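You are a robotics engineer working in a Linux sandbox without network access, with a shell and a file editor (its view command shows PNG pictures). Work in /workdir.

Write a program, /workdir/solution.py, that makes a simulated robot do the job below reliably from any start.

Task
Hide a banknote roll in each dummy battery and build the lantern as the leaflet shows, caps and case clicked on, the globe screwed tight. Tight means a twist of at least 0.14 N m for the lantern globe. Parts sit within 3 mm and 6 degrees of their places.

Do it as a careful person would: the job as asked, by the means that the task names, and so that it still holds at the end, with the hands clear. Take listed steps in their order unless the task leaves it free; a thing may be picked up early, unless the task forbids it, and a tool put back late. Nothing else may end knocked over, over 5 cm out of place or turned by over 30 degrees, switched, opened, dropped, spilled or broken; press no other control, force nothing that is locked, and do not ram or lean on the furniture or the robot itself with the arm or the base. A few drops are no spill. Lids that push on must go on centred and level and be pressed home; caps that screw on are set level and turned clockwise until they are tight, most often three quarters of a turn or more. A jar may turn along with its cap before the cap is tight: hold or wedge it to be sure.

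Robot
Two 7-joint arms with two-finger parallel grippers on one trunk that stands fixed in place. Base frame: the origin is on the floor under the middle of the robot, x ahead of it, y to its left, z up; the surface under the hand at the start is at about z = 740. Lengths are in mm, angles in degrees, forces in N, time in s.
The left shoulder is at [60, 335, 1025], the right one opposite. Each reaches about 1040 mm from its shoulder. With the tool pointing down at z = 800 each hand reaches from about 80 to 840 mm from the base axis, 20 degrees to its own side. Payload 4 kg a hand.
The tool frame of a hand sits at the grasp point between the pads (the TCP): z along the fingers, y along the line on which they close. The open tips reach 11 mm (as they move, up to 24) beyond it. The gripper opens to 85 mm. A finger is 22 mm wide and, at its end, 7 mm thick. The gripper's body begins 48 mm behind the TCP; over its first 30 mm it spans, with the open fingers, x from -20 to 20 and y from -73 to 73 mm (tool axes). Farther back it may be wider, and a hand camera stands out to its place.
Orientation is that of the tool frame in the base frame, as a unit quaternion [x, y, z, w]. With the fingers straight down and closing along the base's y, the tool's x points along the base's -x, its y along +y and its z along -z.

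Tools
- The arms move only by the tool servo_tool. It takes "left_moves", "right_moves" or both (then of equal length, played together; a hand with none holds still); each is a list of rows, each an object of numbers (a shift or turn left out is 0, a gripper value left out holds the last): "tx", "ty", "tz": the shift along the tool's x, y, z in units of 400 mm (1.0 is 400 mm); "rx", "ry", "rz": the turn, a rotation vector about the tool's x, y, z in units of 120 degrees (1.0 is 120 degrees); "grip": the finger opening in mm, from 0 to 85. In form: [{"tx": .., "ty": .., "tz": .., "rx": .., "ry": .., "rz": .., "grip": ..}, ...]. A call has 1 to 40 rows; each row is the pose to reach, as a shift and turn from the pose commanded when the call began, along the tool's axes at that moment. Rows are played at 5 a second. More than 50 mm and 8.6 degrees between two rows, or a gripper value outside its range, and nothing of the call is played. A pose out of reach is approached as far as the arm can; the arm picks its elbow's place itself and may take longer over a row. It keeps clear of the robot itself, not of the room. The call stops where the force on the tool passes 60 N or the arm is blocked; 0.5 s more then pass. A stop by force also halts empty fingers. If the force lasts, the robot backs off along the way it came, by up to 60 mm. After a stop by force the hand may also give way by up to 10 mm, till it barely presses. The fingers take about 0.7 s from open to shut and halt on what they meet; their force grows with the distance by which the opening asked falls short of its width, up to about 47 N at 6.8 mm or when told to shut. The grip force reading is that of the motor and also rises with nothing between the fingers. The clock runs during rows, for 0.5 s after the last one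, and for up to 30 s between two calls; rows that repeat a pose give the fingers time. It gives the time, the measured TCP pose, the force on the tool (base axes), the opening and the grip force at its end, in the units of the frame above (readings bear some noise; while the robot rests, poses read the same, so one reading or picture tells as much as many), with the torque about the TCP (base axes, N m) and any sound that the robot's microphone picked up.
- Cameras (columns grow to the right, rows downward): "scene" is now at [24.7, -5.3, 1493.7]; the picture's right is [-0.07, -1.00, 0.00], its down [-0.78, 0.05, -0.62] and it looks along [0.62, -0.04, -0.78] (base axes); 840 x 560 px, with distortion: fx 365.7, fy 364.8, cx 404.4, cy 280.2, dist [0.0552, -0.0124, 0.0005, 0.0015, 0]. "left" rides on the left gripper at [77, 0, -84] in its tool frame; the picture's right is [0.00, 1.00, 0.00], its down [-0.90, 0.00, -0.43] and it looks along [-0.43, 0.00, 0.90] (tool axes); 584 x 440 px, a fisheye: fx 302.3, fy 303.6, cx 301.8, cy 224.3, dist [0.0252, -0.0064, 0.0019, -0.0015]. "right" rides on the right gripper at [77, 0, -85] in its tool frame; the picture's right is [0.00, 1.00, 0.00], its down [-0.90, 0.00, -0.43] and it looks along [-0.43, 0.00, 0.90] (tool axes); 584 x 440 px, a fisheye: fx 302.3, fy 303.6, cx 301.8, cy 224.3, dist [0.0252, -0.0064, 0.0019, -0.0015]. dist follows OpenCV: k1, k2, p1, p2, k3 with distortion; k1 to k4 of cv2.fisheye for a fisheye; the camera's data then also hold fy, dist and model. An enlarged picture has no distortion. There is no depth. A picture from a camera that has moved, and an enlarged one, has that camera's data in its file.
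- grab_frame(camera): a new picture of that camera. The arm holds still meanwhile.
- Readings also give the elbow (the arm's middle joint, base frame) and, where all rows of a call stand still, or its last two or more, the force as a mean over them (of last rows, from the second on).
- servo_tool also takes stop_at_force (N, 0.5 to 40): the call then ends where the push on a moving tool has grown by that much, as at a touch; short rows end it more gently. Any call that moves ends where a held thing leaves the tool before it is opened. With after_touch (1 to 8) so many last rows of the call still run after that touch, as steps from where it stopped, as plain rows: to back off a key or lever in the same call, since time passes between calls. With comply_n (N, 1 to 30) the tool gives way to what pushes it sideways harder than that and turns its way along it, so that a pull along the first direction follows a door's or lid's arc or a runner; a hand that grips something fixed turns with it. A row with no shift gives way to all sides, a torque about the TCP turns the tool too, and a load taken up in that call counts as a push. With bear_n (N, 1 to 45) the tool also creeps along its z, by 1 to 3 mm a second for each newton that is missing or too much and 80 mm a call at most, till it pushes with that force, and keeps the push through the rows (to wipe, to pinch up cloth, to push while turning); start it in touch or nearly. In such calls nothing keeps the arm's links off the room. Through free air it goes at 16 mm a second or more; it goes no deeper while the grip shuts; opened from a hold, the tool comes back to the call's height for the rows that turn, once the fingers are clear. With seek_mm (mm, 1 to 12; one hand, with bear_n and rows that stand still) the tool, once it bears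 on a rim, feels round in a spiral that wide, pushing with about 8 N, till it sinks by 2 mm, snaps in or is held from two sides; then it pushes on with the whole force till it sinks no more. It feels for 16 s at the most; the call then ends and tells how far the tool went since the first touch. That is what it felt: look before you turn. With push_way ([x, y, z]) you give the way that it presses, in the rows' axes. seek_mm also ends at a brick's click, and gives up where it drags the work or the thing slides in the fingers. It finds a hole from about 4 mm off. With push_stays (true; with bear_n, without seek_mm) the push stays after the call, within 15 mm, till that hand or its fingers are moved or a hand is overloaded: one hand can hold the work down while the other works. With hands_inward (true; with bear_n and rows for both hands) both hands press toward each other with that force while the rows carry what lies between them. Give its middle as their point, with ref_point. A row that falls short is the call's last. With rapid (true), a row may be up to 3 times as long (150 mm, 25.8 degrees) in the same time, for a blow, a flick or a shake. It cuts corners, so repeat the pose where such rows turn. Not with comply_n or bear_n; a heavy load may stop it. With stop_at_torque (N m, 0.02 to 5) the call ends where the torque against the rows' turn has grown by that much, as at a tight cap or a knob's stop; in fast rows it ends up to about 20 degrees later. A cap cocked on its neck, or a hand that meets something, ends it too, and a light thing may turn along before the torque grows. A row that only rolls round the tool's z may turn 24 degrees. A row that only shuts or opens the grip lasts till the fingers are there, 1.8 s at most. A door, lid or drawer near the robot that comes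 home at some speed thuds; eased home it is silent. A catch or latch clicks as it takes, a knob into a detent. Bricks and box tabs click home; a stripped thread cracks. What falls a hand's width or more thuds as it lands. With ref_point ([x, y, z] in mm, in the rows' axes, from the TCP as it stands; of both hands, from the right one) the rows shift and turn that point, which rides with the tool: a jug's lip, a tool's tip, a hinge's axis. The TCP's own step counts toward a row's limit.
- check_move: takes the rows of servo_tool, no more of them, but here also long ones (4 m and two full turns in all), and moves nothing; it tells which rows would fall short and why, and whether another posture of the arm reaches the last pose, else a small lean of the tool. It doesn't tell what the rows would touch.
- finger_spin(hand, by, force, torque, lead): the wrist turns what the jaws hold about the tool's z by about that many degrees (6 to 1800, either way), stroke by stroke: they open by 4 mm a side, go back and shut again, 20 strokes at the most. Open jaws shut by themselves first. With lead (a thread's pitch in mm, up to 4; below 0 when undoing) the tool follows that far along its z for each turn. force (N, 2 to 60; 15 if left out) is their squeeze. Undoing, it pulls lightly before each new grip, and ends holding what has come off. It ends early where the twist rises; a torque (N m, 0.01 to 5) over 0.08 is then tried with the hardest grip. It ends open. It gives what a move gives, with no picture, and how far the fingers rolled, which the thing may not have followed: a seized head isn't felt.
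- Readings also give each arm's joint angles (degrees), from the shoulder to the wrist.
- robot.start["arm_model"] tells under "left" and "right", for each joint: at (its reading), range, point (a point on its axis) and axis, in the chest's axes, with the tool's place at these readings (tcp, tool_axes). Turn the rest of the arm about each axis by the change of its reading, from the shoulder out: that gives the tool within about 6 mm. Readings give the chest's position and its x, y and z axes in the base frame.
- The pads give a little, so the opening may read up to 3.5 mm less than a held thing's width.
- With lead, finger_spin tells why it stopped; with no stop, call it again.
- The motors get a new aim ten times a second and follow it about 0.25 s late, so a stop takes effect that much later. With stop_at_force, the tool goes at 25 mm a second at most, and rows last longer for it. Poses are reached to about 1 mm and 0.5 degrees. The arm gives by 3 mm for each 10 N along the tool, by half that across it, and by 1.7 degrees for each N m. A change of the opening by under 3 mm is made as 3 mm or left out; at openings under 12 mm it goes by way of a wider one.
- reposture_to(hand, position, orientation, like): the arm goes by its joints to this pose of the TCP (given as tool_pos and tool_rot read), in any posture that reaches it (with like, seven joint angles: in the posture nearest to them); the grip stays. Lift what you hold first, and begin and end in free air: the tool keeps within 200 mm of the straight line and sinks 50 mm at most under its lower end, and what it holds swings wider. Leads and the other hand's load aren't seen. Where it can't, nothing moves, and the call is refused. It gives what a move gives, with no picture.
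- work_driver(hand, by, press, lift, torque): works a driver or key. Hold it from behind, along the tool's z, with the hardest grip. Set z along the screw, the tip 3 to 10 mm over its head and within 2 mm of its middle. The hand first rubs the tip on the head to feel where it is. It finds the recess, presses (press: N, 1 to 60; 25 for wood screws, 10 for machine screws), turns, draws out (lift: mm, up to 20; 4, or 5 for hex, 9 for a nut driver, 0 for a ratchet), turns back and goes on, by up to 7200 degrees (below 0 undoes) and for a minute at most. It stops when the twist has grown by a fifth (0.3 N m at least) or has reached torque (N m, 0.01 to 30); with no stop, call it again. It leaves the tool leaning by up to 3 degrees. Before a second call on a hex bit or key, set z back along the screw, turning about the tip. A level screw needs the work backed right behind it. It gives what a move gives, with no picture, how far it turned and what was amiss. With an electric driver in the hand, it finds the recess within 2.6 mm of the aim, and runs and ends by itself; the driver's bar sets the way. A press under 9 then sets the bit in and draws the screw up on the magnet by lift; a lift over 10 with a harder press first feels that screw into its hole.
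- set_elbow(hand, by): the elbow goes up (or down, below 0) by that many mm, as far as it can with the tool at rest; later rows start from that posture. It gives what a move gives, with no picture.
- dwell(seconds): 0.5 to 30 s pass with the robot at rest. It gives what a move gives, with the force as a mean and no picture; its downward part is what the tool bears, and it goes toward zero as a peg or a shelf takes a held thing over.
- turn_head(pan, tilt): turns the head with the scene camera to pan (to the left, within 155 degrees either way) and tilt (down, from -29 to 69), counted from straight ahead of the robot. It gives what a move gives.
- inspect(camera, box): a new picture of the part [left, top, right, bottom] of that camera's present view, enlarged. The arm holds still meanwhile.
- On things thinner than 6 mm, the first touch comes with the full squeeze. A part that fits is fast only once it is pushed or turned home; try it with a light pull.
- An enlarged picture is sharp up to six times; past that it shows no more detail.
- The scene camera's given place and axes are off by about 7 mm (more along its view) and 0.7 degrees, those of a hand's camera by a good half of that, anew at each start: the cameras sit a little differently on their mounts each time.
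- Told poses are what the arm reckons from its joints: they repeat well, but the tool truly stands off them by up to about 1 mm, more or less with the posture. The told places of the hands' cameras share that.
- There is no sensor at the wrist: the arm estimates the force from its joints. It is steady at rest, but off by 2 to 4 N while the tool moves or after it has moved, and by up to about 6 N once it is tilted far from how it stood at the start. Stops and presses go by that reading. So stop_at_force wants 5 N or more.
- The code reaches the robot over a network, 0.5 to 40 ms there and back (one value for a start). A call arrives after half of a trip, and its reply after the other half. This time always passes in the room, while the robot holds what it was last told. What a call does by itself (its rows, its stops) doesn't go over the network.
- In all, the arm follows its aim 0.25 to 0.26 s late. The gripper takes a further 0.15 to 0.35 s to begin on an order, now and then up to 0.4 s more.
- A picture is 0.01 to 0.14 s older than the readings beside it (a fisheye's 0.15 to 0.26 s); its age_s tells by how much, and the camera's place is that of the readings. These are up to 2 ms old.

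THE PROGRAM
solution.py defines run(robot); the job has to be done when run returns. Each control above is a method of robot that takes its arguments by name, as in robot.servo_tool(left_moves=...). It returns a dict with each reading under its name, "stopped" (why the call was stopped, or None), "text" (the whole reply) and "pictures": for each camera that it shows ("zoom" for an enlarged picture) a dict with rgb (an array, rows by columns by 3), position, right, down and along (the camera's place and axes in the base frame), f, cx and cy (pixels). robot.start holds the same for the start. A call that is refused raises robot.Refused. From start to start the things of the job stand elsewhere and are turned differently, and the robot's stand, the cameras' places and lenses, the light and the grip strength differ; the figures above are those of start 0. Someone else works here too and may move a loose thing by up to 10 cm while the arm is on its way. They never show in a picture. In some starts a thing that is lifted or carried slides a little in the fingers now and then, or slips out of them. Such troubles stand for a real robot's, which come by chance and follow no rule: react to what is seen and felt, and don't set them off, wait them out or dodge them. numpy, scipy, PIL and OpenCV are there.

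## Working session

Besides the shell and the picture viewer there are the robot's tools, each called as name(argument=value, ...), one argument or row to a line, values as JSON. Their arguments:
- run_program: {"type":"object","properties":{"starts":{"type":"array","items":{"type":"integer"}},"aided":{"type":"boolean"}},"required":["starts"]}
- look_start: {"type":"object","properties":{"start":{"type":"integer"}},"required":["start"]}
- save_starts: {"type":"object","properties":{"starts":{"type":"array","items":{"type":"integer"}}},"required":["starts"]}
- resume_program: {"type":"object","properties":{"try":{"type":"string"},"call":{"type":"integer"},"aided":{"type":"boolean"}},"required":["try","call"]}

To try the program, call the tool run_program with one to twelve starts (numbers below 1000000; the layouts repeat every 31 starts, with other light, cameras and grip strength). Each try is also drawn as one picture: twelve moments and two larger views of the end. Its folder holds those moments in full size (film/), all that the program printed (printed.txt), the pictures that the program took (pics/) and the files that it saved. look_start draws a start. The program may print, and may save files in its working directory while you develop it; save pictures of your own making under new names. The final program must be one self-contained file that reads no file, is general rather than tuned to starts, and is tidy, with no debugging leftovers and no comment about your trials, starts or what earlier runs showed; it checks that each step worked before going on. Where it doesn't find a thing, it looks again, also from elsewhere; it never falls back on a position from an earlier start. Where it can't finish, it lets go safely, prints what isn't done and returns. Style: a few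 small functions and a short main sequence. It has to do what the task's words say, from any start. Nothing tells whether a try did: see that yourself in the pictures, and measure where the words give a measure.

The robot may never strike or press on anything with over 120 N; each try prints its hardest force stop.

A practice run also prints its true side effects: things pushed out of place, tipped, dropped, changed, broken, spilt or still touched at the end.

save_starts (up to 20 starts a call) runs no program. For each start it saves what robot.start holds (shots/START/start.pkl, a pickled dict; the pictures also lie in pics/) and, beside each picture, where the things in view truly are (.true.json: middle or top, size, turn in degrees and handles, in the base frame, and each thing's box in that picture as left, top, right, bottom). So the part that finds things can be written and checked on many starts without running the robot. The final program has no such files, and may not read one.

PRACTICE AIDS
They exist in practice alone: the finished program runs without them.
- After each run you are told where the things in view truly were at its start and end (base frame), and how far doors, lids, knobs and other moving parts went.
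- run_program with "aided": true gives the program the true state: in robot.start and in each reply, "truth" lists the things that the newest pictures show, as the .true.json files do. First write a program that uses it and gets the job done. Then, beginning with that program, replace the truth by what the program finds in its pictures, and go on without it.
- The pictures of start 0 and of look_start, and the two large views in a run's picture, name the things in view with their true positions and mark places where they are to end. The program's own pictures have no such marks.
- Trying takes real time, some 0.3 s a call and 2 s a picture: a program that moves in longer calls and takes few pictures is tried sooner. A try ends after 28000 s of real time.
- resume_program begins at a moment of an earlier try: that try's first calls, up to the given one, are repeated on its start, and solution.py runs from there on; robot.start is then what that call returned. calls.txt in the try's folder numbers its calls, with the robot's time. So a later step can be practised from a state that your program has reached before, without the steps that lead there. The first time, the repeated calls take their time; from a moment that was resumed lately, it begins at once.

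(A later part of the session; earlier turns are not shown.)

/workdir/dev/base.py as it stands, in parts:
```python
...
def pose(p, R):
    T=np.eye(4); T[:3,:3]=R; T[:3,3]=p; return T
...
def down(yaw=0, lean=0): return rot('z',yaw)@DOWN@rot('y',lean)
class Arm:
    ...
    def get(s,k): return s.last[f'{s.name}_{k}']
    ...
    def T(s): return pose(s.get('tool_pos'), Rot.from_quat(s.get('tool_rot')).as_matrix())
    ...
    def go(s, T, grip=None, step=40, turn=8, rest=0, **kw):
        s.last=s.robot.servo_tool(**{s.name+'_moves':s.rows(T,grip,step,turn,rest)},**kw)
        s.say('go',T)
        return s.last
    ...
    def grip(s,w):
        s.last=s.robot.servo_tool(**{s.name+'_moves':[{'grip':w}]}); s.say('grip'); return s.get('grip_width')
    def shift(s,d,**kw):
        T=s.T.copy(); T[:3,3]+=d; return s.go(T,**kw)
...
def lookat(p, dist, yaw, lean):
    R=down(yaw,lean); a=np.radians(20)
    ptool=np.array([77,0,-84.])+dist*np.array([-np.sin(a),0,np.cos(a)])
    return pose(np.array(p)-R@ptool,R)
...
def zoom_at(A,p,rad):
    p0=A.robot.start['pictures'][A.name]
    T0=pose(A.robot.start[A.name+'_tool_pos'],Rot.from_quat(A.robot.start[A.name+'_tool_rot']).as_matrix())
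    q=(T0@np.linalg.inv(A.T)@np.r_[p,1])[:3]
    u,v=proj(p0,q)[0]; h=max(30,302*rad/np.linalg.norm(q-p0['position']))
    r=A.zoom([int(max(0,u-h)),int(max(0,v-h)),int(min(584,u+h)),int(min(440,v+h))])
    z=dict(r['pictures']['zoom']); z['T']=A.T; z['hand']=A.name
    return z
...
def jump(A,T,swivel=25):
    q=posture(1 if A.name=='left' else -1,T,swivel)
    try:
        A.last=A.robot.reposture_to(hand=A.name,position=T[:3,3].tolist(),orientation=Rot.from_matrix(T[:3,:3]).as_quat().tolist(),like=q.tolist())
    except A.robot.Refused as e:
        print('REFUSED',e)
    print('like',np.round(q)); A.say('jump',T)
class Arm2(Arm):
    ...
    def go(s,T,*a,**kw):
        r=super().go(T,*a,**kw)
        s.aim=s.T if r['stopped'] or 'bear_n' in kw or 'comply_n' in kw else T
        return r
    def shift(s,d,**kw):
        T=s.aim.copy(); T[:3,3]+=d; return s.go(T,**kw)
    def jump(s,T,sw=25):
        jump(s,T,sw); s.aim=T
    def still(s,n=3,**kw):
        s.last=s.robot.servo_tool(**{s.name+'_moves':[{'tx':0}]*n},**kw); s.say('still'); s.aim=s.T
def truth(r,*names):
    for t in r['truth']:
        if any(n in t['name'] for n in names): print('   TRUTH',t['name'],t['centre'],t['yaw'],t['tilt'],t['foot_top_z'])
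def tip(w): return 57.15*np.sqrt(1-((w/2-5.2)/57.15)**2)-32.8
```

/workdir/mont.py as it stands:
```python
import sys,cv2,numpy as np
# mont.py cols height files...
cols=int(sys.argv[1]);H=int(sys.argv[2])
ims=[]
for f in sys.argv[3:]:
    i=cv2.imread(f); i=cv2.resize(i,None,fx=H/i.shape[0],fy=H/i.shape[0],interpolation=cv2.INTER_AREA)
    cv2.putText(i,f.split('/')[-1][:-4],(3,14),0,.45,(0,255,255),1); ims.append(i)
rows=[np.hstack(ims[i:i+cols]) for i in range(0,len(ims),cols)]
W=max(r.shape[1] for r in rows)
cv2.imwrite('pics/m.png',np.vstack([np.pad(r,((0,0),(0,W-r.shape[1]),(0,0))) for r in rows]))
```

run_program(
  starts=[0],
  aided=true,
)

```text
start 0: the program ran to its end; ended at 106 s after 49 calls; force stops 0; side effects: none; picture: runs/007_start0/film.png
truly, at the start (base frame, mm): dummy battery middle [608.0, -81.0, 777.0], turned 168.0 degrees; pink banknote roll middle [727.0, 34.0, 780.0], turned -28.0 degrees; dummy battery middle [730.0, 96.0, 777.0], turned -22.0 degrees; pink banknote roll middle [723.0, 194.0, 780.0], turned 87.0 degrees; battery cap middle [503.0, 94.0, 755.0], turned 64.0 degrees; battery cap middle [721.0, 299.0, 759.0], turned 12.0 degrees; lantern case middle [743.0, -64.0, 771.0], turned 143.0 degrees; lantern globe middle [629.0, -200.0, 776.0], turned -76.0 degrees; lantern foot middle [658.0, 50.0, 765.0], turned -90.0 degrees; red parts board middle [648.0, 50.0, 748.0], turned -90.0 degrees
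truly, at the end (base frame, mm): dummy battery middle [658.0, 71.0, 789.0], turned 179.0 degrees; pink banknote roll middle [727.0, 34.0, 780.0], turned -28.0 degrees; dummy battery middle [657.0, 31.0, 789.0], turned -19.0 degrees; pink banknote roll middle [657.0, 70.0, 795.0], turned 99.0 degrees; battery cap middle [503.0, 94.0, 755.0], turned 64.0 degrees; battery cap middle [658.0, 70.0, 824.0], turned 13.0 degrees; lantern case middle [743.0, -64.0, 771.0], turned 143.0 degrees; lantern globe middle [616.0, -203.0, 776.0], turned -162.0 degrees; lantern foot middle [658.0, 51.0, 765.0], turned -90.0 degrees; red parts board middle [648.0, 50.0, 748.0], turned -90.0 degrees; lantern leaflet middle [903.0, 78.0, 873.0], turned -93.0 degrees; jewellery box middle [583.0, -657.0, 760.0], turned -90.0 degrees
M [-0.21, 0.19, -0.15] w 39.6 0.1 q [  9  62 -56  41  48  92  48] []
   TRUTH dummy battery [657.0, 71.0, 789.0] 167.0 0 [760.0, 818.0]
   TRUTH pink banknote roll [727.0, 34.0, 780.0] -28.0 0 [748.0, 813.0]
   TRUTH dummy battery [657.0, 32.0, 789.0] -19.0 0 [760.0, 818.0]
   TRUTH pink banknote roll [657.0, 71.0, 795.0] 86.0 0 [763.0, 828.0]
go left 75.4 [722.1 298.1 869.1] err [ 1.1 -0.9 -0.9] 0.00 F [1.2, 1.4, -0.2] M [-0.33, 0.11, -0.19] w 54.7 0.0 q [-13  67 -57  44  51  86  67] []
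go left 77.3 [722.3 299.1 776.2] err [1.3 0.1 0.2] 0.00 F [-0.6, -1.2, 1.6] M [-0.01, 0.03, -0.16] w 54.7 0.1 q [-14  73 -55  50  54  77  64] []
grip left 78.6 [722.  298.6 775.5]  F [-0.5, -0.2, 1.8] M [-0.1, 0.01, -0.03] w 33.7 47.4 q [-14  73 -55  50  54  77  64] []
go left 80.5 [722.  298.9 865.1] err [ 1.  -0.1 -0.9] 0.00 F [-0.3, 1.3, -0.3] M [-0.29, 0.14, -0.1] w 33.7 47.2 q [-13  68 -58  44  52  86  67] []
go left 82.9 [658.3  70.8 868.9] err [ 0.3   1.05 -1.1 ] 0.16 F [-1.1, 1.3, -1.4] M [-0.2, -0.03, -0.07] w 33.7 46.7 q [  7  65 -56  48  49  84  45] []
go left 85.0 [658.   70.2 843.9] err [ 0.    0.45 23.9 ] 0.00 F [-0.6, -0.1, 0.7] M [-0.04, -0.12, -0.24] w 33.7 46.5 q [  6  67 -56  50  51  82  44] ["stopped in row 2 (left hand): the force on the tool changed by as much as was asked; the commanded pose now lies on the row's line, as far along as the tool got"]
   TRUTH battery cap [503.0, 94.0, 755.0] 64.0 16 [738.0, 771.0]
   TRUTH battery cap [658.0, 71.0, 827.0] 12.0 0 [816.0, 838.0]
still left 102.3 [657.3  71.7 841. ]  F [1.8, -3.7, 8.5] M [0.11, -0.01, -0.07] w 33.7 47.0 q [  6  66 -53  51  48  80  44] ['the left tool went since the first touch: [-1.3, 1.0, 0.1]']
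   TRUTH battery cap [503.0, 94.0, 755.0] 64.0 16 [738.0, 771.0]
   TRUTH battery cap [657.0, 72.0, 824.0] 13.0 1 [813.0, 835.0]
grip left 104.7 [657.6  70.5 840.7]  F [0.5, -1.0, 0.1] M [0.16, 0.25, -0.11] w 50.4 0.1 q [  6  66 -53  50  48  80  45] []
go left 105.8 [655.5  72.6 925. ] err [-1.8  0.9 -6. ] 0.58 F [0.7, 0.5, 0.5] M [-0.11, 0.11, -0.14] w 50.4 0.0 q [  8  61 -54  43  45  90  48] []
   TRUTH dummy battery [658.0, 71.0, 789.0] 179.0 0 [760.0, 818.0]
   TRUTH pink banknote roll [727.0, 34.0, 780.0] -28.0 0 [748.0, 813.0]
   TRUTH dummy battery [657.0, 31.0, 789.0] -19.0 0 [760.0, 818.0]
   TRUTH pink banknote roll [657.0, 70.0, 795.0] 99.0 0 [763.0, 828.0]
   TRUTH battery cap [503.0, 94.0, 755.0] 64.0 16 [738.0, 771.0]
   TRUTH battery cap [658.0, 70.0, 824.0] 13.0 0 [813.0, 835.0]
```

```bash
cd /workdir; d=$(ls -d runs/* | tail -1); sed 's/M \[[^]]*\]//' $d/printed.txt | cut -c1-420 | head -70;  python3 mont.py 5 300 $(ls $d/pics/*.png | tail -n +4)
```

```text
like [-40.  23. -62.  99.  21.  71. -27.]
jump right 9.3 [ 449.9 -299.8 1000.3] err [-0.1  0.2  0.3] 0.28 F [1.1, 1.7, 0.6]  w 85.1 0.1 q [-37  23 -57  98  21  70 -25] []
like [-40.  23. -62.  99.  21.  71. -27.]
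jump left 18.7 [ 450.5  300.1 1000.3] err [0.5 0.1 0.3] 0.28 F [-0.8, 1.3, 1.9]  w 85.1 0.0 q [-37  24 -57  98  21  70 -25] []
go right 21.8 [608.4 -81.5 900.3] err [ 0.4 -0.5  0.3] 0.23 F [-1.1, 0.6, -0.1]  w 55.3 0.1 q [  1  60 -62  61  50  83  38] []
go right 22.9 [607.6 -80.3 802.9] err [-0.4  0.7 -0.1] 0.30 F [-1.5, 1.1, 1.9]  w 55.3 0.2 q [  1  66 -58  68  54  73  34] []
grip right 24.8 [607.6 -80.6 803. ]  F [-1.4, 1.0, 1.4]  w 33.1 47.6 q [  1  66 -58  68  54  73  34] []
go right 25.9 [608.4 -81.2 893.2] err [ 0.4 -0.2  0.2] 0.30 F [-2.3, 0.8, -0.7]  w 33.1 47.3 q [  1  60 -61  62  50  83  37] []
go right 27.7 [657.5  69.7 860.2] err [-0.5  -0.05  0.2 ] 0.36 F [1.0, 1.5, -0.6]  w 33.1 47.2 q [ 33  78 -54   4  54  99  54] []
go right 30.5 [658.5  69.7 815. ] err [ 0.5  -0.05 15.  ] 0.11 F [-0.8, 1.3, 1.8]  w 33.1 46.6 q [ 28  79 -54  16  52  91  48] ["stopped in row 2 (right hand): the force on the tool changed by as much as was asked; the commanded pose now lies on the row's line, as far along as the tool got"]
   TRUTH dummy battery [658.0, 70.0, 789.0] 168.0 0 [760.0, 818.0]
   TRUTH dummy battery [730.0, 96.0, 777.0] -22.0 0 [748.0, 806.0]
grip right 31.7 [658.5  69.7 814.9]  F [-0.3, 1.4, 1.1]  w 50.0 0.2 q [ 28  79 -54  16  52  91  48] []
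go right 33.3 [655.9  69.1 884.2] err [ -2.6  -0.6 -20.8] 0.51 F [-0.3, 1.3, -0.1]  w 50.0 0.0 q [ 32  76 -53   5  52 100  54] ['right hand out of reach, approached as far as the arm can: row 3 (row 3: joint 4 at its end (1 is at the shoulder); short by 21.0 mm and 0.0 degrees)']
go right 36.7 [ 446.3 -301.5  977.4] err [ -3.7  -1.5 -22.6] 0.49 F [-0.5, 1.3, -1.8]  w 50.0 0.0 q [-36  24 -55 102  21  66 -26] []
go left 39.9 [729.7  94.6 869.8] err [-0.3 -1.4 -0.2] 0.11 F [0.3, 1.0, 0.0]  w 55.3 0.1 q [ 14  75 -58  16  55  96  62] []
go left 40.9 [728.8  94.7 803.6] err [-1.2 -1.3  0.6] 0.16 F [-0.6, 0.2, 1.2]  w 55.3 0.0 q [ 10  77 -56  26  54  87  58] []
grip left 42.8 [729.8  94.7 803.3]  F [-0.9, 0.4, 1.6]  w 33.7 46.6 q [ 10  78 -56  26  54  88  58] []
go left 43.7 [729.   94.4 878.6] err [-1.  -1.6  0.6] 0.26 F [0.2, 0.7, 1.3]  w 33.7 46.5 q [ 14  74 -55  15  52  97  63] []
go left 44.8 [659.1  29.7 870.7] err [-0.9  -0.55  0.7 ] 0.14 F [1.0, 0.1, 1.9]  w 33.7 46.5 q [ 12  68 -59  41  53  88  44] []
go left 48.0 [659.1  29.5 815.5] err [-0.9  -0.75 15.5 ] 0.16 F [0.2, 1.4, 4.2]  w 33.7 47.3 q [ 11  72 -57  45  54  82  42] ["stopped in row 2 (left hand): the force on the tool changed by as much as was asked; the commanded pose now lies on the row's line, as far along as the tool got"]
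   TRUTH dummy battery [658.0, 70.0, 789.0] 167.0 0 [760.0, 818.0]
   TRUTH dummy battery [659.0, 31.0, 789.0] -21.0 0 [760.0, 818.0]
still left 55.5 [656.1  30.4 816. ]  F [-0.3, -1.1, 1.5]  w 33.7 46.7 q [ 10  70 -56  50  53  78  40] ['the left tool went since the first touch: [-3.3, 1.0, 0.5]', 'stopped in row 3 (left hand): it sank and bears again, or is held from two sides; the commanded pose is now the measured one']
time: 55.5
left_tool_pos: [656.1, 30.4, 816.0]
left_tool_rot: [0.71, -0.704, 0.016, -0.009]
left_ft_force: [-0.3, -1.1, 1.5]
left_mean force: [-0.01, 0.42, 10.38]
left_ft_torque: [0.23, 0.07, 0.04]
left_grip_width: 33.7
left_grip_force: 46.7
left_joint angles: [9.5, 69.5, -55.9, 50.3, 53.3, 77.9, 39.5]
left_elbow: [448.1, 273.1, 1177.0]
right_tool_pos: [447.0, -300.8, 977.4]
right_tool_rot: [1.0, 0.0, 0.004, -0.002]
right_ft_force: [-0.5, 0.1, -0.5]
right_mean force: [-0.4, 0.3, -0.95]
right_ft_torque: [0.09, 0.02, 0.02]
right_grip_width: 50.0
right_grip_force: 0.0
right_joint angles: [-35.8, 
go left 56.5 [656.3  30.2 816. ] err [ 0.2 -0.2 30. ] 0.00 F [-0.8, -0.9, 1.9]  w 33.7 46.4 q [ 10  69 -56  50  53  78  40] ["stopped in row 1 (left hand): the force on the tool changed by as much as was asked; the commanded pose now lies on the row's line, as far along as the tool got"]
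   TRUTH dummy battery [657.0, 71.0, 789.0] 167.0 0 [760.0, 818.0]
   TRUTH dummy battery [657.0, 32.0, 790.0] -20.0 2 [760.0, 819.0]
grip left 57.7 [656.3  30.2 815.9]  F [-0.5, -1.2, 1.6]  w 50.0 0.2 q [ 10  70 -56  50  53  78  40] []
go left 58.8 [655.6  30.  906.2] err [-0.7 -0.2  0.2] 0.00 F [-1.0, 1.0, 0.7]  w 50.0 0.1 q [ 12  64 -56  43  49  87  44] []
go left 61.0 [723.  193.3 869.8] err [ 0.  -0.7 -0.2] 0.30 F [-2.0, 0.6, 0.2]  w 45.2 0.1 q [ -2  68 -56  38  50  88  61] []
go left 62.0 [723.4 193.7 827.9] err [ 0.4 -0.3 -0.1] 0.11 F [-1.0, 0.5, 1.2]  w 45.2 0.0 q [ -3  71 -57  41  53  84  59] []
grip left 64.4 [723.5 193.9 828.2]  F [-1.2, -0.3, 0.7]  w 23.9 17.3 q [ -3  71 -57  41  53  84  59] []
go left 65.4 [723.4 194.5 908. ] err [0.4 0.5 0. ] 0.11 F [0.2, 0.8, 1.2]  w 23.9 17.7 q [  0  67 -56  33  50  93  63] []
go left 66.7 [657.8  70.4 910.4] err [-0.2   0.65  0.4 ] 0.23 F [-0.9, 0.3, 1.9]  w 23.9 17.2 q [  8  63 -57  44  49  89  47] []
go left 70.4 [657.5  69.5 842.8] err [-0.5  -0.25 22.8 ] 0.11 F [0.4, 0.2, 2.0]  w 23.9 17.4 q [  6  67 -56  50  51  82  44] ["stopped in row 3 (left hand): the force on the tool changed by as much as was asked; the commanded pose now lies on the row's line, as far along as the tool got"]
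   TRUTH dummy battery [657.0, 71.0, 789.0] 167.0 0 [760.0, 818.0]
   TRUTH pink banknote roll [727.0, 34.0, 780.0] -28.0 0 [748.0, 813.0]
   TRUTH dummy battery [657.0, 32.0, 789.0] -19.0 0 [760.0, 818.0]
   TRUTH pink banknote roll [657.0, 71.0, 795.0] 86.0 0 [763.0, 828.0]
grip left 71.6 [657.5  69.5 842.8]  F [0.7, 0.2, 1.2]  w 39.6 0.1 q [  6  67 -56  50  51  82  44] []
go left 72.7 [658.1  69.8 932.4] err [ 0.6  0.3 -0.4] 0.16 F [0.4, 2.0, 0.7]  w 39.6 0.1 q [  9  62 -56  41  48  92  48] []
   TRUTH dummy battery [657.0, 71.0, 789.0] 167.0 0 [760.0, 818.0]
   TRUTH pink banknote roll [727.0, 34.0, 780.0] -28.0 0 [748.0, 813.0]
   TRUTH dummy battery [657.0, 32.0, 789.0] -19.0 0 [760.0, 818.0]
   TRUTH pink banknote roll [657.0, 71.0, 795.0] 86.0 0 [763.0, 828.0]
go left 75.4 [722.1 298.1 869.1] err [ 1.1 -0.9 -0.9] 0.00 F [1.2, 1.4, -0.2]  w 54.7 0.0 q [-13  67 -57  44  51  86  67] []
go left 77.3 [722.3 299.1 776.2] err [1.3 0.1 0.2] 0.00 F [-0.6, -1.2, 1.6]  w 54.7 0.1 q [-14  73 -55  50  54  77  64] []
grip left 78.6 [722.  298.6 775.5]  F [-0.5, -0.2, 1.8]  w 33.7 47.4 q [-14  73 -55  50  54  77  64] []
go left 80.5 [722.  298.9 865.1] err [ 1.  -0.1 -0.9] 0.00 F [-0.3, 1.3, -0.3]  w 33.7 47.2 q [-13  68 -58  44  52  86  67] []
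go left 82.9 [658.3  70.8 868.9] err [ 0.3   1.05 -1.1 ] 0.16 F [-1.1, 1.3, -1.4]  w 33.7 46.7 q [  7  65 -56  48  49  84  45] []
go left 85.0 [658.   70.2 843.9] err [ 0.    0.45 23.9 ] 0.00 F [-0.6, -0.1, 0.7]  w 33.7 46.5 q [  6  67 -56  50  51  82  44] ["stopped in row 2 (left hand): the force on the tool changed by as much as was asked; the commanded pose now lies on the row's line, as far along as the tool got"]
   TRUTH battery cap [503.0, 94.0, 755.0] 64.0 16 [738.0, 771.0]
```

View /workdir/pics/m.png

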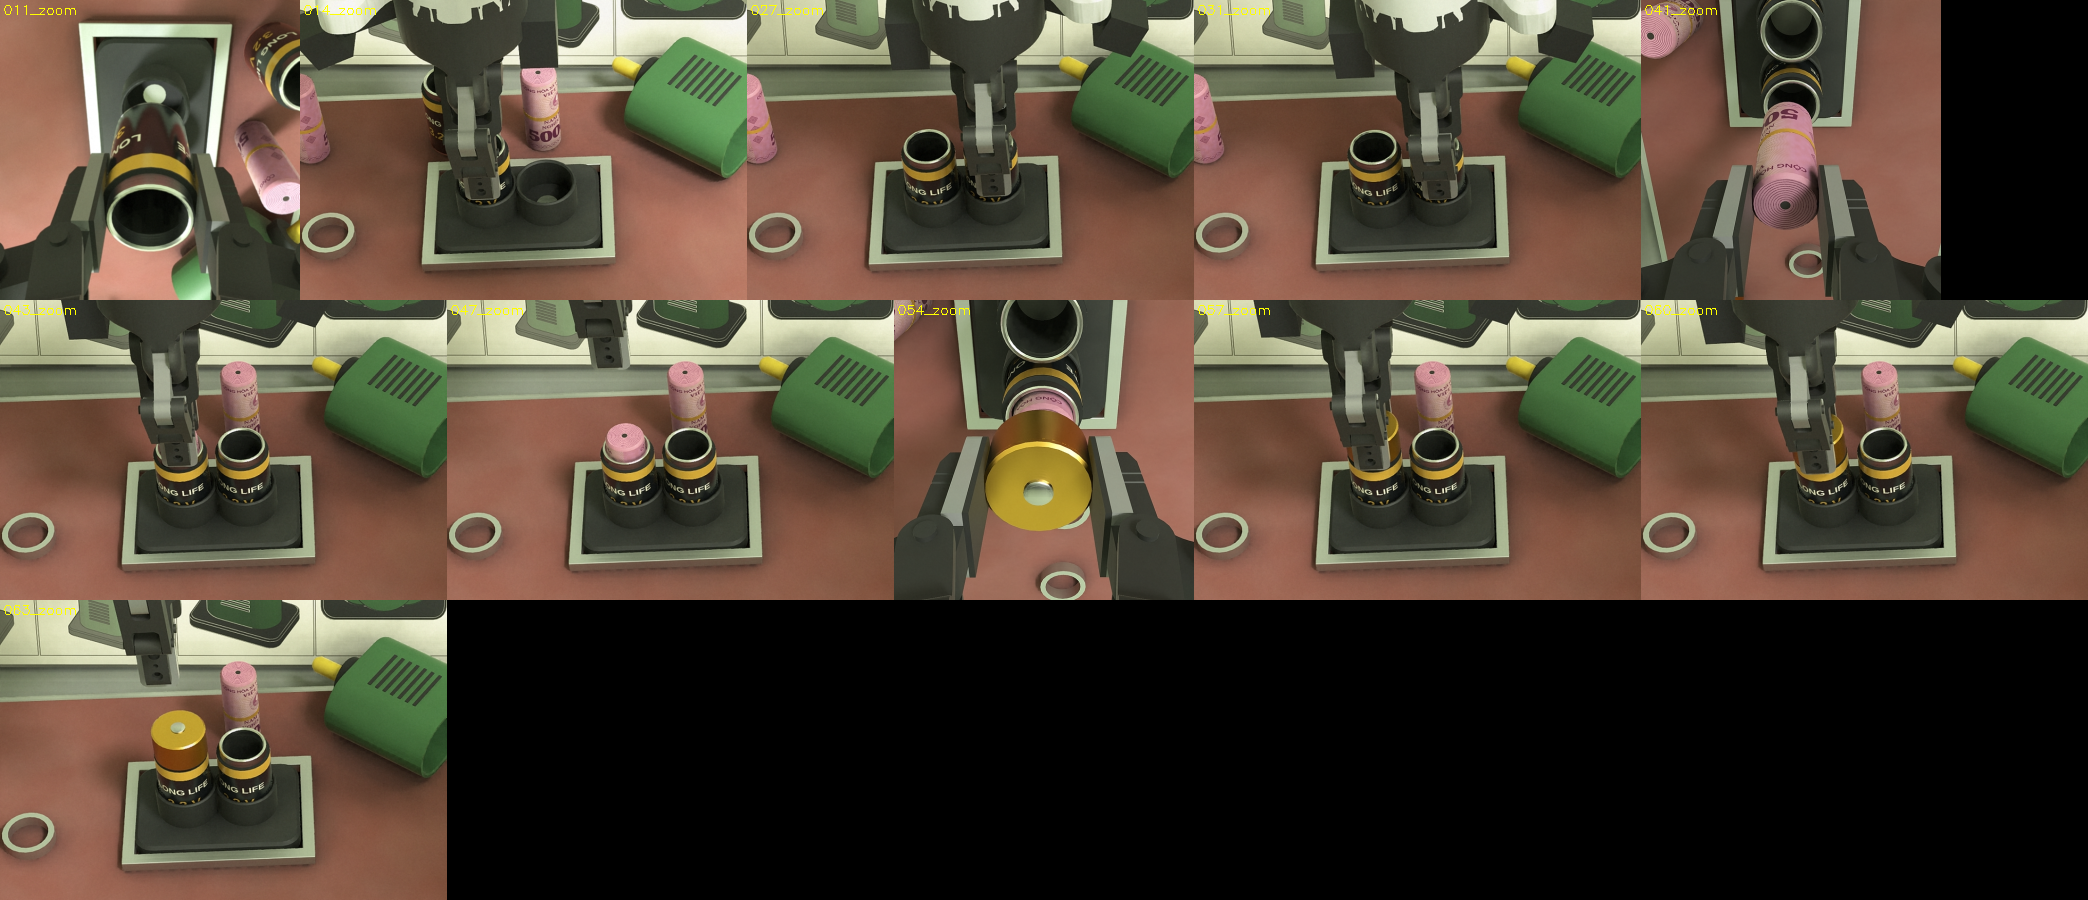

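```bash
cd /workdir; tail -9 runs/007_start0/calls.txt; cat >> dev/base.py <<'EOF'
def _say(s,what,T=None):
    e='' if T is None else f'err {s.T[:3,3]-T[:3,3]}'
    extra=[l[:150] if 'stopped in' not in l else l[27:70] for l in s.last['text'].split('\n') if not l.startswith(('left_','right_','chest','head','time','left joints','right joints'))]
    print(what,s.name[0],s.last['time'],s.T[:3,3],e,'F',s.get('ft_force'),s.last.get(s.name+'_mean force',''),'w',s.get('grip_width'),np.round(s.get('joint angles')).astype(int) if what=='jump' else '',extra or '')
Arm.say=_say
EOF
cat dev/base.py > solution.py; cat >> solution.py <<'EOF'
def run(robot):
    r=robot.dwell(seconds=0.5); r['pictures']={}
    for h in ('left','right'): r['pictures'][h]=robot.grab_frame(camera=h)['pictures'][h]
    robot.start=r
    L=Arm2(robot,'left'); R=Arm2(robot,'right'); D=[]
    def shot(A,tag,p,rad=50):
        z=zoom_at(A,p,rad); z['tag']=tag; D.append(z); pickle.dump(D,open('D.pkl','wb'))
    def sc(*n,box=[320,200,420,290]): truth(robot.inspect(camera='scene',box=box),*n)
    L.still(15,bear_n=45)
    sc('cap')
    L.grip(50); L.shift([0,0,70])
    L.go(pose([450,300,1000],down(180)))
    a=np.radians(53); ax=np.array([np.cos(a),np.sin(a),0])
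    neck=np.array([743,-64,771.5])+(80-58)*ax
    O=down(233,15)
    # rear tip corner of the pad
    G=pose(neck+ax*8+[0,0,-8]-O@[-11,0,tip(32)],O)
    P=G.copy(); P[:3,3]-=O[:,2]*70
    R.jump(pose([450,-300,1000],down(180)))
    R.go(P,grip=50); R.go(G,stop_at_force=8); R.grip(0)
    R.go(P); sc('case',box=[360,200,460,290]); shot(R,'case',R.T[:3,3],80)
    R.shift([-60,-30,30])
    O=down(50,15)
    R.go(pose([430,-150,G[2,3]+90],down(140,15)))
    R.go(pose([430,-150,G[2,3]+40],O)); sc('case',box=[400,240,540,380])
    R.shift([0,0,-60],stop_at_force=6); R.grip(50); R.shift([0,0,100])
    sc('case',box=[400,240,540,380])
EOF
```

```text
41 82.9 s servo_tool
42 82.9 s inspect
43 85.0 s servo_tool
44 85.0 s inspect
45 102.3 s servo_tool
46 102.3 s inspect
47 104.7 s servo_tool
48 105.8 s servo_tool
49 105.8 s inspect
```

resume_program(
  try="runs/007_start0",
  call=43,
  aided=true,
)

```text
start 0: the program ran to its end; ended at 120 s after 23 calls; force stops 0; side effects: none; picture: runs/008_start0/film.png
truly, at the start (base frame, mm): dummy battery middle [608.0, -81.0, 777.0], turned 168.0 degrees; pink banknote roll middle [727.0, 34.0, 780.0], turned -28.0 degrees; dummy battery middle [730.0, 96.0, 777.0], turned -22.0 degrees; pink banknote roll middle [723.0, 194.0, 780.0], turned 87.0 degrees; battery cap middle [503.0, 94.0, 755.0], turned 64.0 degrees; battery cap middle [721.0, 299.0, 759.0], turned 12.0 degrees; lantern case middle [743.0, -64.0, 771.0], turned 143.0 degrees; lantern globe middle [629.0, -200.0, 776.0], turned -76.0 degrees; lantern foot middle [658.0, 50.0, 765.0], turned -90.0 degrees; red parts board middle [648.0, 50.0, 748.0], turned -90.0 degrees
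truly, at the end (base frame, mm): dummy battery middle [658.0, 69.0, 789.0], turned 166.0 degrees; pink banknote roll middle [727.0, 34.0, 780.0], turned -28.0 degrees; dummy battery middle [658.0, 31.0, 789.0], turned -19.0 degrees; battery cap middle [503.0, 94.0, 755.0], turned 64.0 degrees; battery cap middle [658.0, 69.0, 823.0], turned 11.0 degrees; lantern case middle [453.0, -123.0, 764.0], turned -40.0 degrees; lantern globe middle [616.0, -203.0, 776.0], turned -162.0 degrees; red parts board middle [648.0, 50.0, 748.0], turned -90.0 degrees; lantern foot middle [657.0, 50.0, 765.0], turned -90.0 degrees
still l 89.5 [659.5  68.5 833. ]  F [-11.2, 4.2, 44.3] [-9.41, 3.42, 34.2] w 33.7  ['heard: snap']
   TRUTH battery cap [503.0, 94.0, 755.0] 64.0 16 [738.0, 771.0]
   TRUTH battery cap [659.0, 69.0, 823.0] 11.0 0 [812.0, 834.0]
grip l 92.5 [659.5  67.5 833.7]  F [-1.8, 0.9, 2.0] [-2.03, 0.61, 2.25] w 50.4  
go l 93.5 [659.3  69.5 872.9] err [ -0.2   1.  -30.1] F [0.1, 0.0, 0.7]  w 50.4  
go l 96.5 [449.8 300.6 972.3] err [ -0.2   0.6 -27.7] F [-1.5, -2.6, -0.8]  w 50.4  
like [-40.  23. -62.  99.  21.  71. -27.]
jump r 97.5 [ 450.4 -300.  1000.7] err [0.4 0.  0.7] F [-0.1, 0.3, 0.9]  w 50.0 [-37  23 -57  98  21  70 -25] 
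go r 101.0 [754.  -52.1 856.9] err [ 1.09 -1.26  0.41] F [0.6, -0.8, 1.9]  w 50.0  
go r 104.3 [764.2 -36.7 789.5] err [ 0.38 -0.32  0.63] F [-1.4, -1.8, -0.5]  w 50.0  
grip r 106.9 [764.6 -36.4 789.7]  F [-1.9, -1.1, 2.2] [-1.92, -1.16, -0.21] w 31.7  
go r 107.9 [752.5 -50.4 855.3] err [-0.41  0.44 -1.19] F [-0.1, -0.8, -1.5]  w 31.7  
   TRUTH lantern case [731.0, -78.0, 837.0] 143.0 90 [814.0, 861.0]
go r 109.0 [692.2 -81.  886.8] err [-0.71 -0.16  0.31] F [-0.7, 1.5, -2.4]  w 31.7  
go r 112.0 [ 429.7 -150.5  879. ] err [-0.3  -0.5   0.13] F [1.5, 0.3, 1.3]  w 31.7  
go r 114.9 [ 430.4 -149.5  828.1] err [ 0.4   0.5  -0.77] F [-0.1, 1.5, -0.8]  w 31.7  
   TRUTH lantern case [453.0, -122.0, 810.0] -40.0 90 [786.0, 833.0]
go r 117.8 [ 429.7 -150.2  781.5] err [-0.3  -0.2  12.63] F [0.7, 0.9, 0.9]  w 31.7  ['d): the force on the tool changed by as muc']
grip r 118.9 [ 429.7 -150.2  781.4]  F [1.0, 0.9, 0.5] [0.97, 0.98, 0.56] w 50.0  
go r 120.0 [ 429.6 -150.   882.3] err [-0.1  0.2  0.8] F [-1.4, 0.8, 0.2]  w 50.0  
   TRUTH lantern case [453.0, -123.0, 764.0] -40.0 90 [740.0, 787.0]
```

```bash
cd /workdir; d=$(ls -d runs/* | tail -1); echo $d; head -8 $d/printed.txt | cut -c1-320;  python3 mont.py 5 300 $(ls $d/pics/*zoom.png | tail -n 5)
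```

```text
runs/008_start0
still l 89.5 [659.5  68.5 833. ]  F [-11.2, 4.2, 44.3] [-9.41, 3.42, 34.2] w 33.7  ['heard: snap']
   TRUTH battery cap [503.0, 94.0, 755.0] 64.0 16 [738.0, 771.0]
   TRUTH battery cap [659.0, 69.0, 823.0] 11.0 0 [812.0, 834.0]
grip l 92.5 [659.5  67.5 833.7]  F [-1.8, 0.9, 2.0] [-2.03, 0.61, 2.25] w 50.4  
go l 93.5 [659.3  69.5 872.9] err [ -0.2   1.  -30.1] F [0.1, 0.0, 0.7]  w 50.4  
go l 96.5 [449.8 300.6 972.3] err [ -0.2   0.6 -27.7] F [-1.5, -2.6, -0.8]  w 50.4  
like [-40.  23. -62.  99.  21.  71. -27.]
jump r 97.5 [ 450.4 -300.  1000.7] err [0.4 0.  0.7] F [-0.1, 0.3, 0.9]  w 50.0 [-37  23 -57  98  21  70 -25] 
```

View /workdir/pics/m.png

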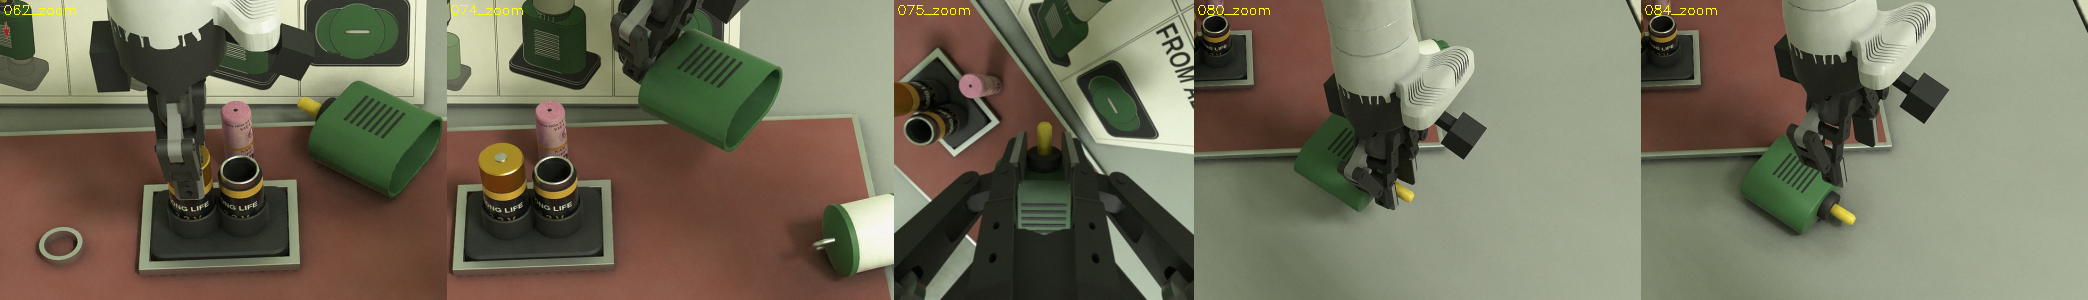

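```bash
cd /workdir; tail -1 runs/008_start0/calls.txt; cat >> dev/base.py <<'EOF'
def restart(robot):
    r=robot.dwell(seconds=0.5); r['pictures']={}
    for h in ('left','right'): r['pictures'][h]=robot.grab_frame(camera=h)['pictures'][h]
    robot.start=r
EOF
cat dev/base.py > solution.py; cat >> solution.py <<'EOF'
def run(robot):
    restart(robot)
    L=Arm2(robot,'left'); R=Arm2(robot,'right'); D=[]
    def shot(A,tag,p,rad=50):
        z=zoom_at(A,p,rad); z['tag']=tag; D.append(z); pickle.dump(D,open('D.pkl','wb'))
    def sc(*n,box=[320,200,420,290]):
        r=robot.inspect(camera='scene',box=box); truth(r,*n)
        return [t for t in r['truth'] if n[0] in t['name']]
    a=np.radians(-130); ax=np.array([np.cos(a),np.sin(a),0])
    C=np.array([453,-123,763.5]); neck=C+(80-58)*ax
    O=down(50,45)
    G=pose(neck+ax*2+[0,0,2]-O@[11,0,tip(32)],O)
    P=G.copy(); P[:3,3]-=O[:,2]*70
    R.go(P,grip=50); R.go(G,stop_at_force=8); R.grip(0)
    R.shift([0,0,100]); shot(R,'case',R.T[:3,3],80)
    R.go(pose([430,-150,880],down(50,-45))); sc('case',box=[400,240,540,380]); shot(R,'case',R.T[:3,3],80)
    R.shift([0,0,-60],stop_at_force=6); R.grip(50); R.shift([0,0,100])
    R.go(pose([450,-300,1000],down(140)))
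    t=sc('case',box=[400,240,540,380])[0]
    c=np.array(t['centre']); y=(t['yaw']-20)%180+20
    R.go(lookat(c,260,230,-10)); shot(R,'caseup',c,80)
    R.go(lookat(c,260,140,10)); shot(R,'caseup',c,80)
    R.go(pose([c[0],c[1],900],down(y)),grip=70)
    R.go(pose([c[0],c[1],740+55+21.3],down(y)),stop_at_force=8); R.grip(0)
    R.shift([0,0,105])
    R.go(pose([560,-50,921],down(210)))
    R.go(pose([658,50,915],down(270))); shot(R,'caseheld',R.T[:3,3],80); sc('case')
    R.shift([0,0,-100],stop_at_force=8); sc('case')
    for i in range(6):
        r=R.shift([0,0,-3],rest=2)
        if 'heard' in r['text']: break
    sc('case')
    R.go(R.T); R.grip(70); R.shift([0,0,70]); R.go(pose([450,-300,1000],down(180))); sc('case')
EOF
```

```text
66 120.0 s inspect
```

resume_program(
  try="runs/008_start0",
  call=66,
  aided=true,
)

```text
start 0: the program ran to its end; ended at 175 s after 42 calls; force stops 0; side effects: none; picture: runs/009_start0/film.png
truly, at the start (base frame, mm): dummy battery middle [608.0, -81.0, 777.0], turned 168.0 degrees; pink banknote roll middle [727.0, 34.0, 780.0], turned -28.0 degrees; dummy battery middle [730.0, 96.0, 777.0], turned -22.0 degrees; pink banknote roll middle [723.0, 194.0, 780.0], turned 87.0 degrees; battery cap middle [503.0, 94.0, 755.0], turned 64.0 degrees; battery cap middle [721.0, 299.0, 759.0], turned 12.0 degrees; lantern case middle [743.0, -64.0, 771.0], turned 143.0 degrees; lantern globe middle [629.0, -200.0, 776.0], turned -76.0 degrees; lantern foot middle [658.0, 50.0, 765.0], turned -90.0 degrees; red parts board middle [648.0, 50.0, 748.0], turned -90.0 degrees
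truly, at the end (base frame, mm): dummy battery middle [658.0, 69.0, 789.0], turned 166.0 degrees; pink banknote roll middle [727.0, 34.0, 780.0], turned -28.0 degrees; dummy battery middle [658.0, 31.0, 789.0], turned -19.0 degrees; battery cap middle [503.0, 94.0, 755.0], turned 64.0 degrees; battery cap middle [658.0, 69.0, 823.0], turned 11.0 degrees; lantern case middle [453.0, -128.0, 763.0], turned -39.0 degrees; lantern globe middle [616.0, -203.0, 776.0], turned -162.0 degrees; lantern foot middle [657.0, 50.0, 765.0], turned -90.0 degrees; red parts board middle [648.0, 50.0, 748.0], turned -90.0 degrees
ort by 20.0 mm and 0.0 degrees)']
grip r 135.0 [ 431.6 -149.7  840.4]  F [-1.6, 0.0, -0.4] [-1.06, -0.82, -0.83] w 50.0  
go r 136.2 [ 433.  -149.9  941. ] err [ 3.   0.1 21. ] F [-0.3, -0.3, 0.0]  w 50.0  
go r 139.9 [ 453.2 -299.5 1020. ] err [ 3.2  0.5 20. ] F [0.1, 1.8, 0.1]  w 50.0  
   TRUTH lantern case [453.0, -128.0, 763.0] -39.0 90 [740.0, 787.0]
go r 142.8 [480.5 -97.2 938.5] err [ 2.06  0.48 19.69] F [1.2, 0.6, -0.2]  w 50.0  
go r 145.8 [ 442.6 -117.2  943.1] err [ 1.93  0.45 20.14] F [-0.9, 2.1, -1.4]  w 50.0  
go r 146.7 [ 455.7 -127.5  920.3] err [ 2.7  0.5 20.3] F [0.3, 1.5, -0.1]  w 70.0  
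go r 150.6 [ 454.8 -127.7  836.4] err [ 1.8  0.3 20.1] F [1.2, 0.3, -1.5]  w 70.0  
grip r 152.1 [ 454.8 -127.8  836.3]  F [0.3, -0.2, -0.2] [0.95, -0.16, -0.59] w 0.0  
go r 153.4 [ 454.8 -128.   942.1] err [ 1.8  0.  20.8] F [0.6, 1.4, 0.3]  w 0.0  
go r 155.7 [561.8 -49.3 940. ] err [ 1.8  0.7 19. ] F [0.4, -0.7, 1.3]  w 0.0  
go r 157.1 [603.7  -7.  938. ] err [-54.3 -57.   23. ] F [-1.3, 1.1, -0.2]  w 0.0  ['right hand out of reach, approached as far as the arm can: row 4 (row 4: joint 7 at its end (1 is at the shoulder); short by 11.0 mm and 5.0 degrees)']
   TRUTH lantern case [453.0, -128.0, 763.0] -39.0 90 [740.0, 787.0]
go r 161.7 [602.9  -7.2 837.3] err [-55.1 -57.2  22.3] F [-0.1, 1.6, -0.5]  w 0.0  
   TRUTH lantern case [453.0, -128.0, 763.0] -39.0 90 [740.0, 787.0]
go r 162.8 [602.6  -7.1 834.7] err [-55.4 -57.1  22.7] F [-1.2, 0.5, -0.9] [-1.13, 0.56, -0.92] w 0.0  
go r 163.9 [602.5  -7.2 832.6] err [-55.5 -57.2  23.6] F [-0.9, -0.6, -1.9] [-0.71, -0.76, -1.85] w 0.0  
go r 165.0 [602.6  -7.  829.1] err [-55.4 -57.   23.1] F [0.5, -0.3, -0.1] [0.37, -0.25, -0.12] w 0.0  
go r 166.1 [602.9  -6.9 825.8] err [-55.1 -56.9  22.8] F [0.2, -0.9, 0.6] [0.3, -0.86, 0.65] w 0.0  
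go r 167.2 [602.9  -6.8 823. ] err [-55.1 -56.8  23. ] F [1.0, -0.9, 0.7] [0.93, -0.92, 0.78] w 0.0  
go r 168.4 [602.7  -7.  819.9] err [-55.3 -57.   22.9] F [0.2, 1.2, -0.8] [0.2, 1.12, -0.8] w 0.0  
   TRUTH lantern case [453.0, -128.0, 763.0] -39.0 90 [740.0, 787.0]
go r 170.1 [525.3 -23.4 843.8] err [-77.4 -16.4  23.9] F [1.5, 1.0, 0.1]  w 0.0  
grip r 171.6 [525.1 -23.2 843.5]  F [1.8, 1.2, -0.2] [1.9, 1.19, -0.25] w 70.4  
go r 172.6 [525.1 -22.6 914.3] err [-77.6 -15.6  24.4] F [-0.3, 0.1, -0.8]  w 70.4  
go r 175.1 [ 233.5 -177.5 1024.1] err [-216.5  122.5   24.1] F [-0.7, 0.1, -1.1]  w 70.4  
   TRUTH lantern case [453.0, -128.0, 763.0] -39.0 90 [740.0, 787.0]
```

```bash
cd /workdir; d=$(ls -d runs/* | tail -1); echo $d; head -18 $d/printed.txt | cut -c1-320;  python3 mont.py 5 300 $(ls $d/pics/*zoom.png | tail -n 11)
```

```text
runs/009_start0
go r 122.5 [485.5 -84.9 823.8] err [ 0.51 -0.02  0.09] F [3.3, 0.2, 0.1]  w 50.0  
go r 124.5 [473.7 -98.5 807.5] err [20.53 24.29 33.29] F [2.6, 0.0, 3.2]  w 50.4  ['d): the force on the tool changed by as muc']
grip r 126.2 [474.  -97.1 811.3]  F [1.9, 0.9, 11.9] [2.15, 0.72, 9.03] w 0.0  
go r 127.3 [473.8 -98.3 882.2] err [  0.1   0.2 -25.3] F [2.1, 0.4, -1.0]  w 0.0  ['d): the held thing left the tool; the comma']
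go r 131.5 [ 430.1 -150.4  880.6] err [ 0.1 -0.4  0.6] F [-0.8, -1.8, 0.7]  w 0.0  
   TRUTH lantern case [453.0, -128.0, 763.0] -39.0 90 [740.0, 787.0]
go r 133.7 [ 431.4 -150.   840.4] err [ 1.4  0.  20.4] F [-0.1, -2.1, -1.5]  w 0.0  ['right hand out of reach, approached as far as the arm can: row 2 (row 2: joint 4 at its end (1 is at the shoulder); short by 20.0 mm and 0.0 degrees)']
grip r 135.0 [ 431.6 -149.7  840.4]  F [-1.6, 0.0, -0.4] [-1.06, -0.82, -0.83] w 50.0  
go r 136.2 [ 433.  -149.9  941. ] err [ 3.   0.1 21. ] F [-0.3, -0.3, 0.0]  w 50.0  
go r 139.9 [ 453.2 -299.5 1020. ] err [ 3.2  0.5 20. ] F [0.1, 1.8, 0.1]  w 50.0  
   TRUTH lantern case [453.0, -128.0, 763.0] -39.0 90 [740.0, 787.0]
go r 142.8 [480.5 -97.2 938.5] err [ 2.06  0.48 19.69] F [1.2, 0.6, -0.2]  w 50.0  
go r 145.8 [ 442.6 -117.2  943.1] err [ 1.93  0.45 20.14] F [-0.9, 2.1, -1.4]  w 50.0  
go r 146.7 [ 455.7 -127.5  920.3] err [ 2.7  0.5 20.3] F [0.3, 1.5, -0.1]  w 70.0  
go r 150.6 [ 454.8 -127.7  836.4] err [ 1.8  0.3 20.1] F [1.2, 0.3, -1.5]  w 70.0  
grip r 152.1 [ 454.8 -127.8  836.3]  F [0.3, -0.2, -0.2] [0.95, -0.16, -0.59] w 0.0  
go r 153.4 [ 454.8 -128.   942.1] err [ 1.8  0.  20.8] F [0.6, 1.4, 0.3]  w 0.0  
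go r 155.7 [561.8 -49.3 940. ] err [ 1.8  0.7 19. ] F [0.4, -0.7, 1.3]  w 0.0  
```

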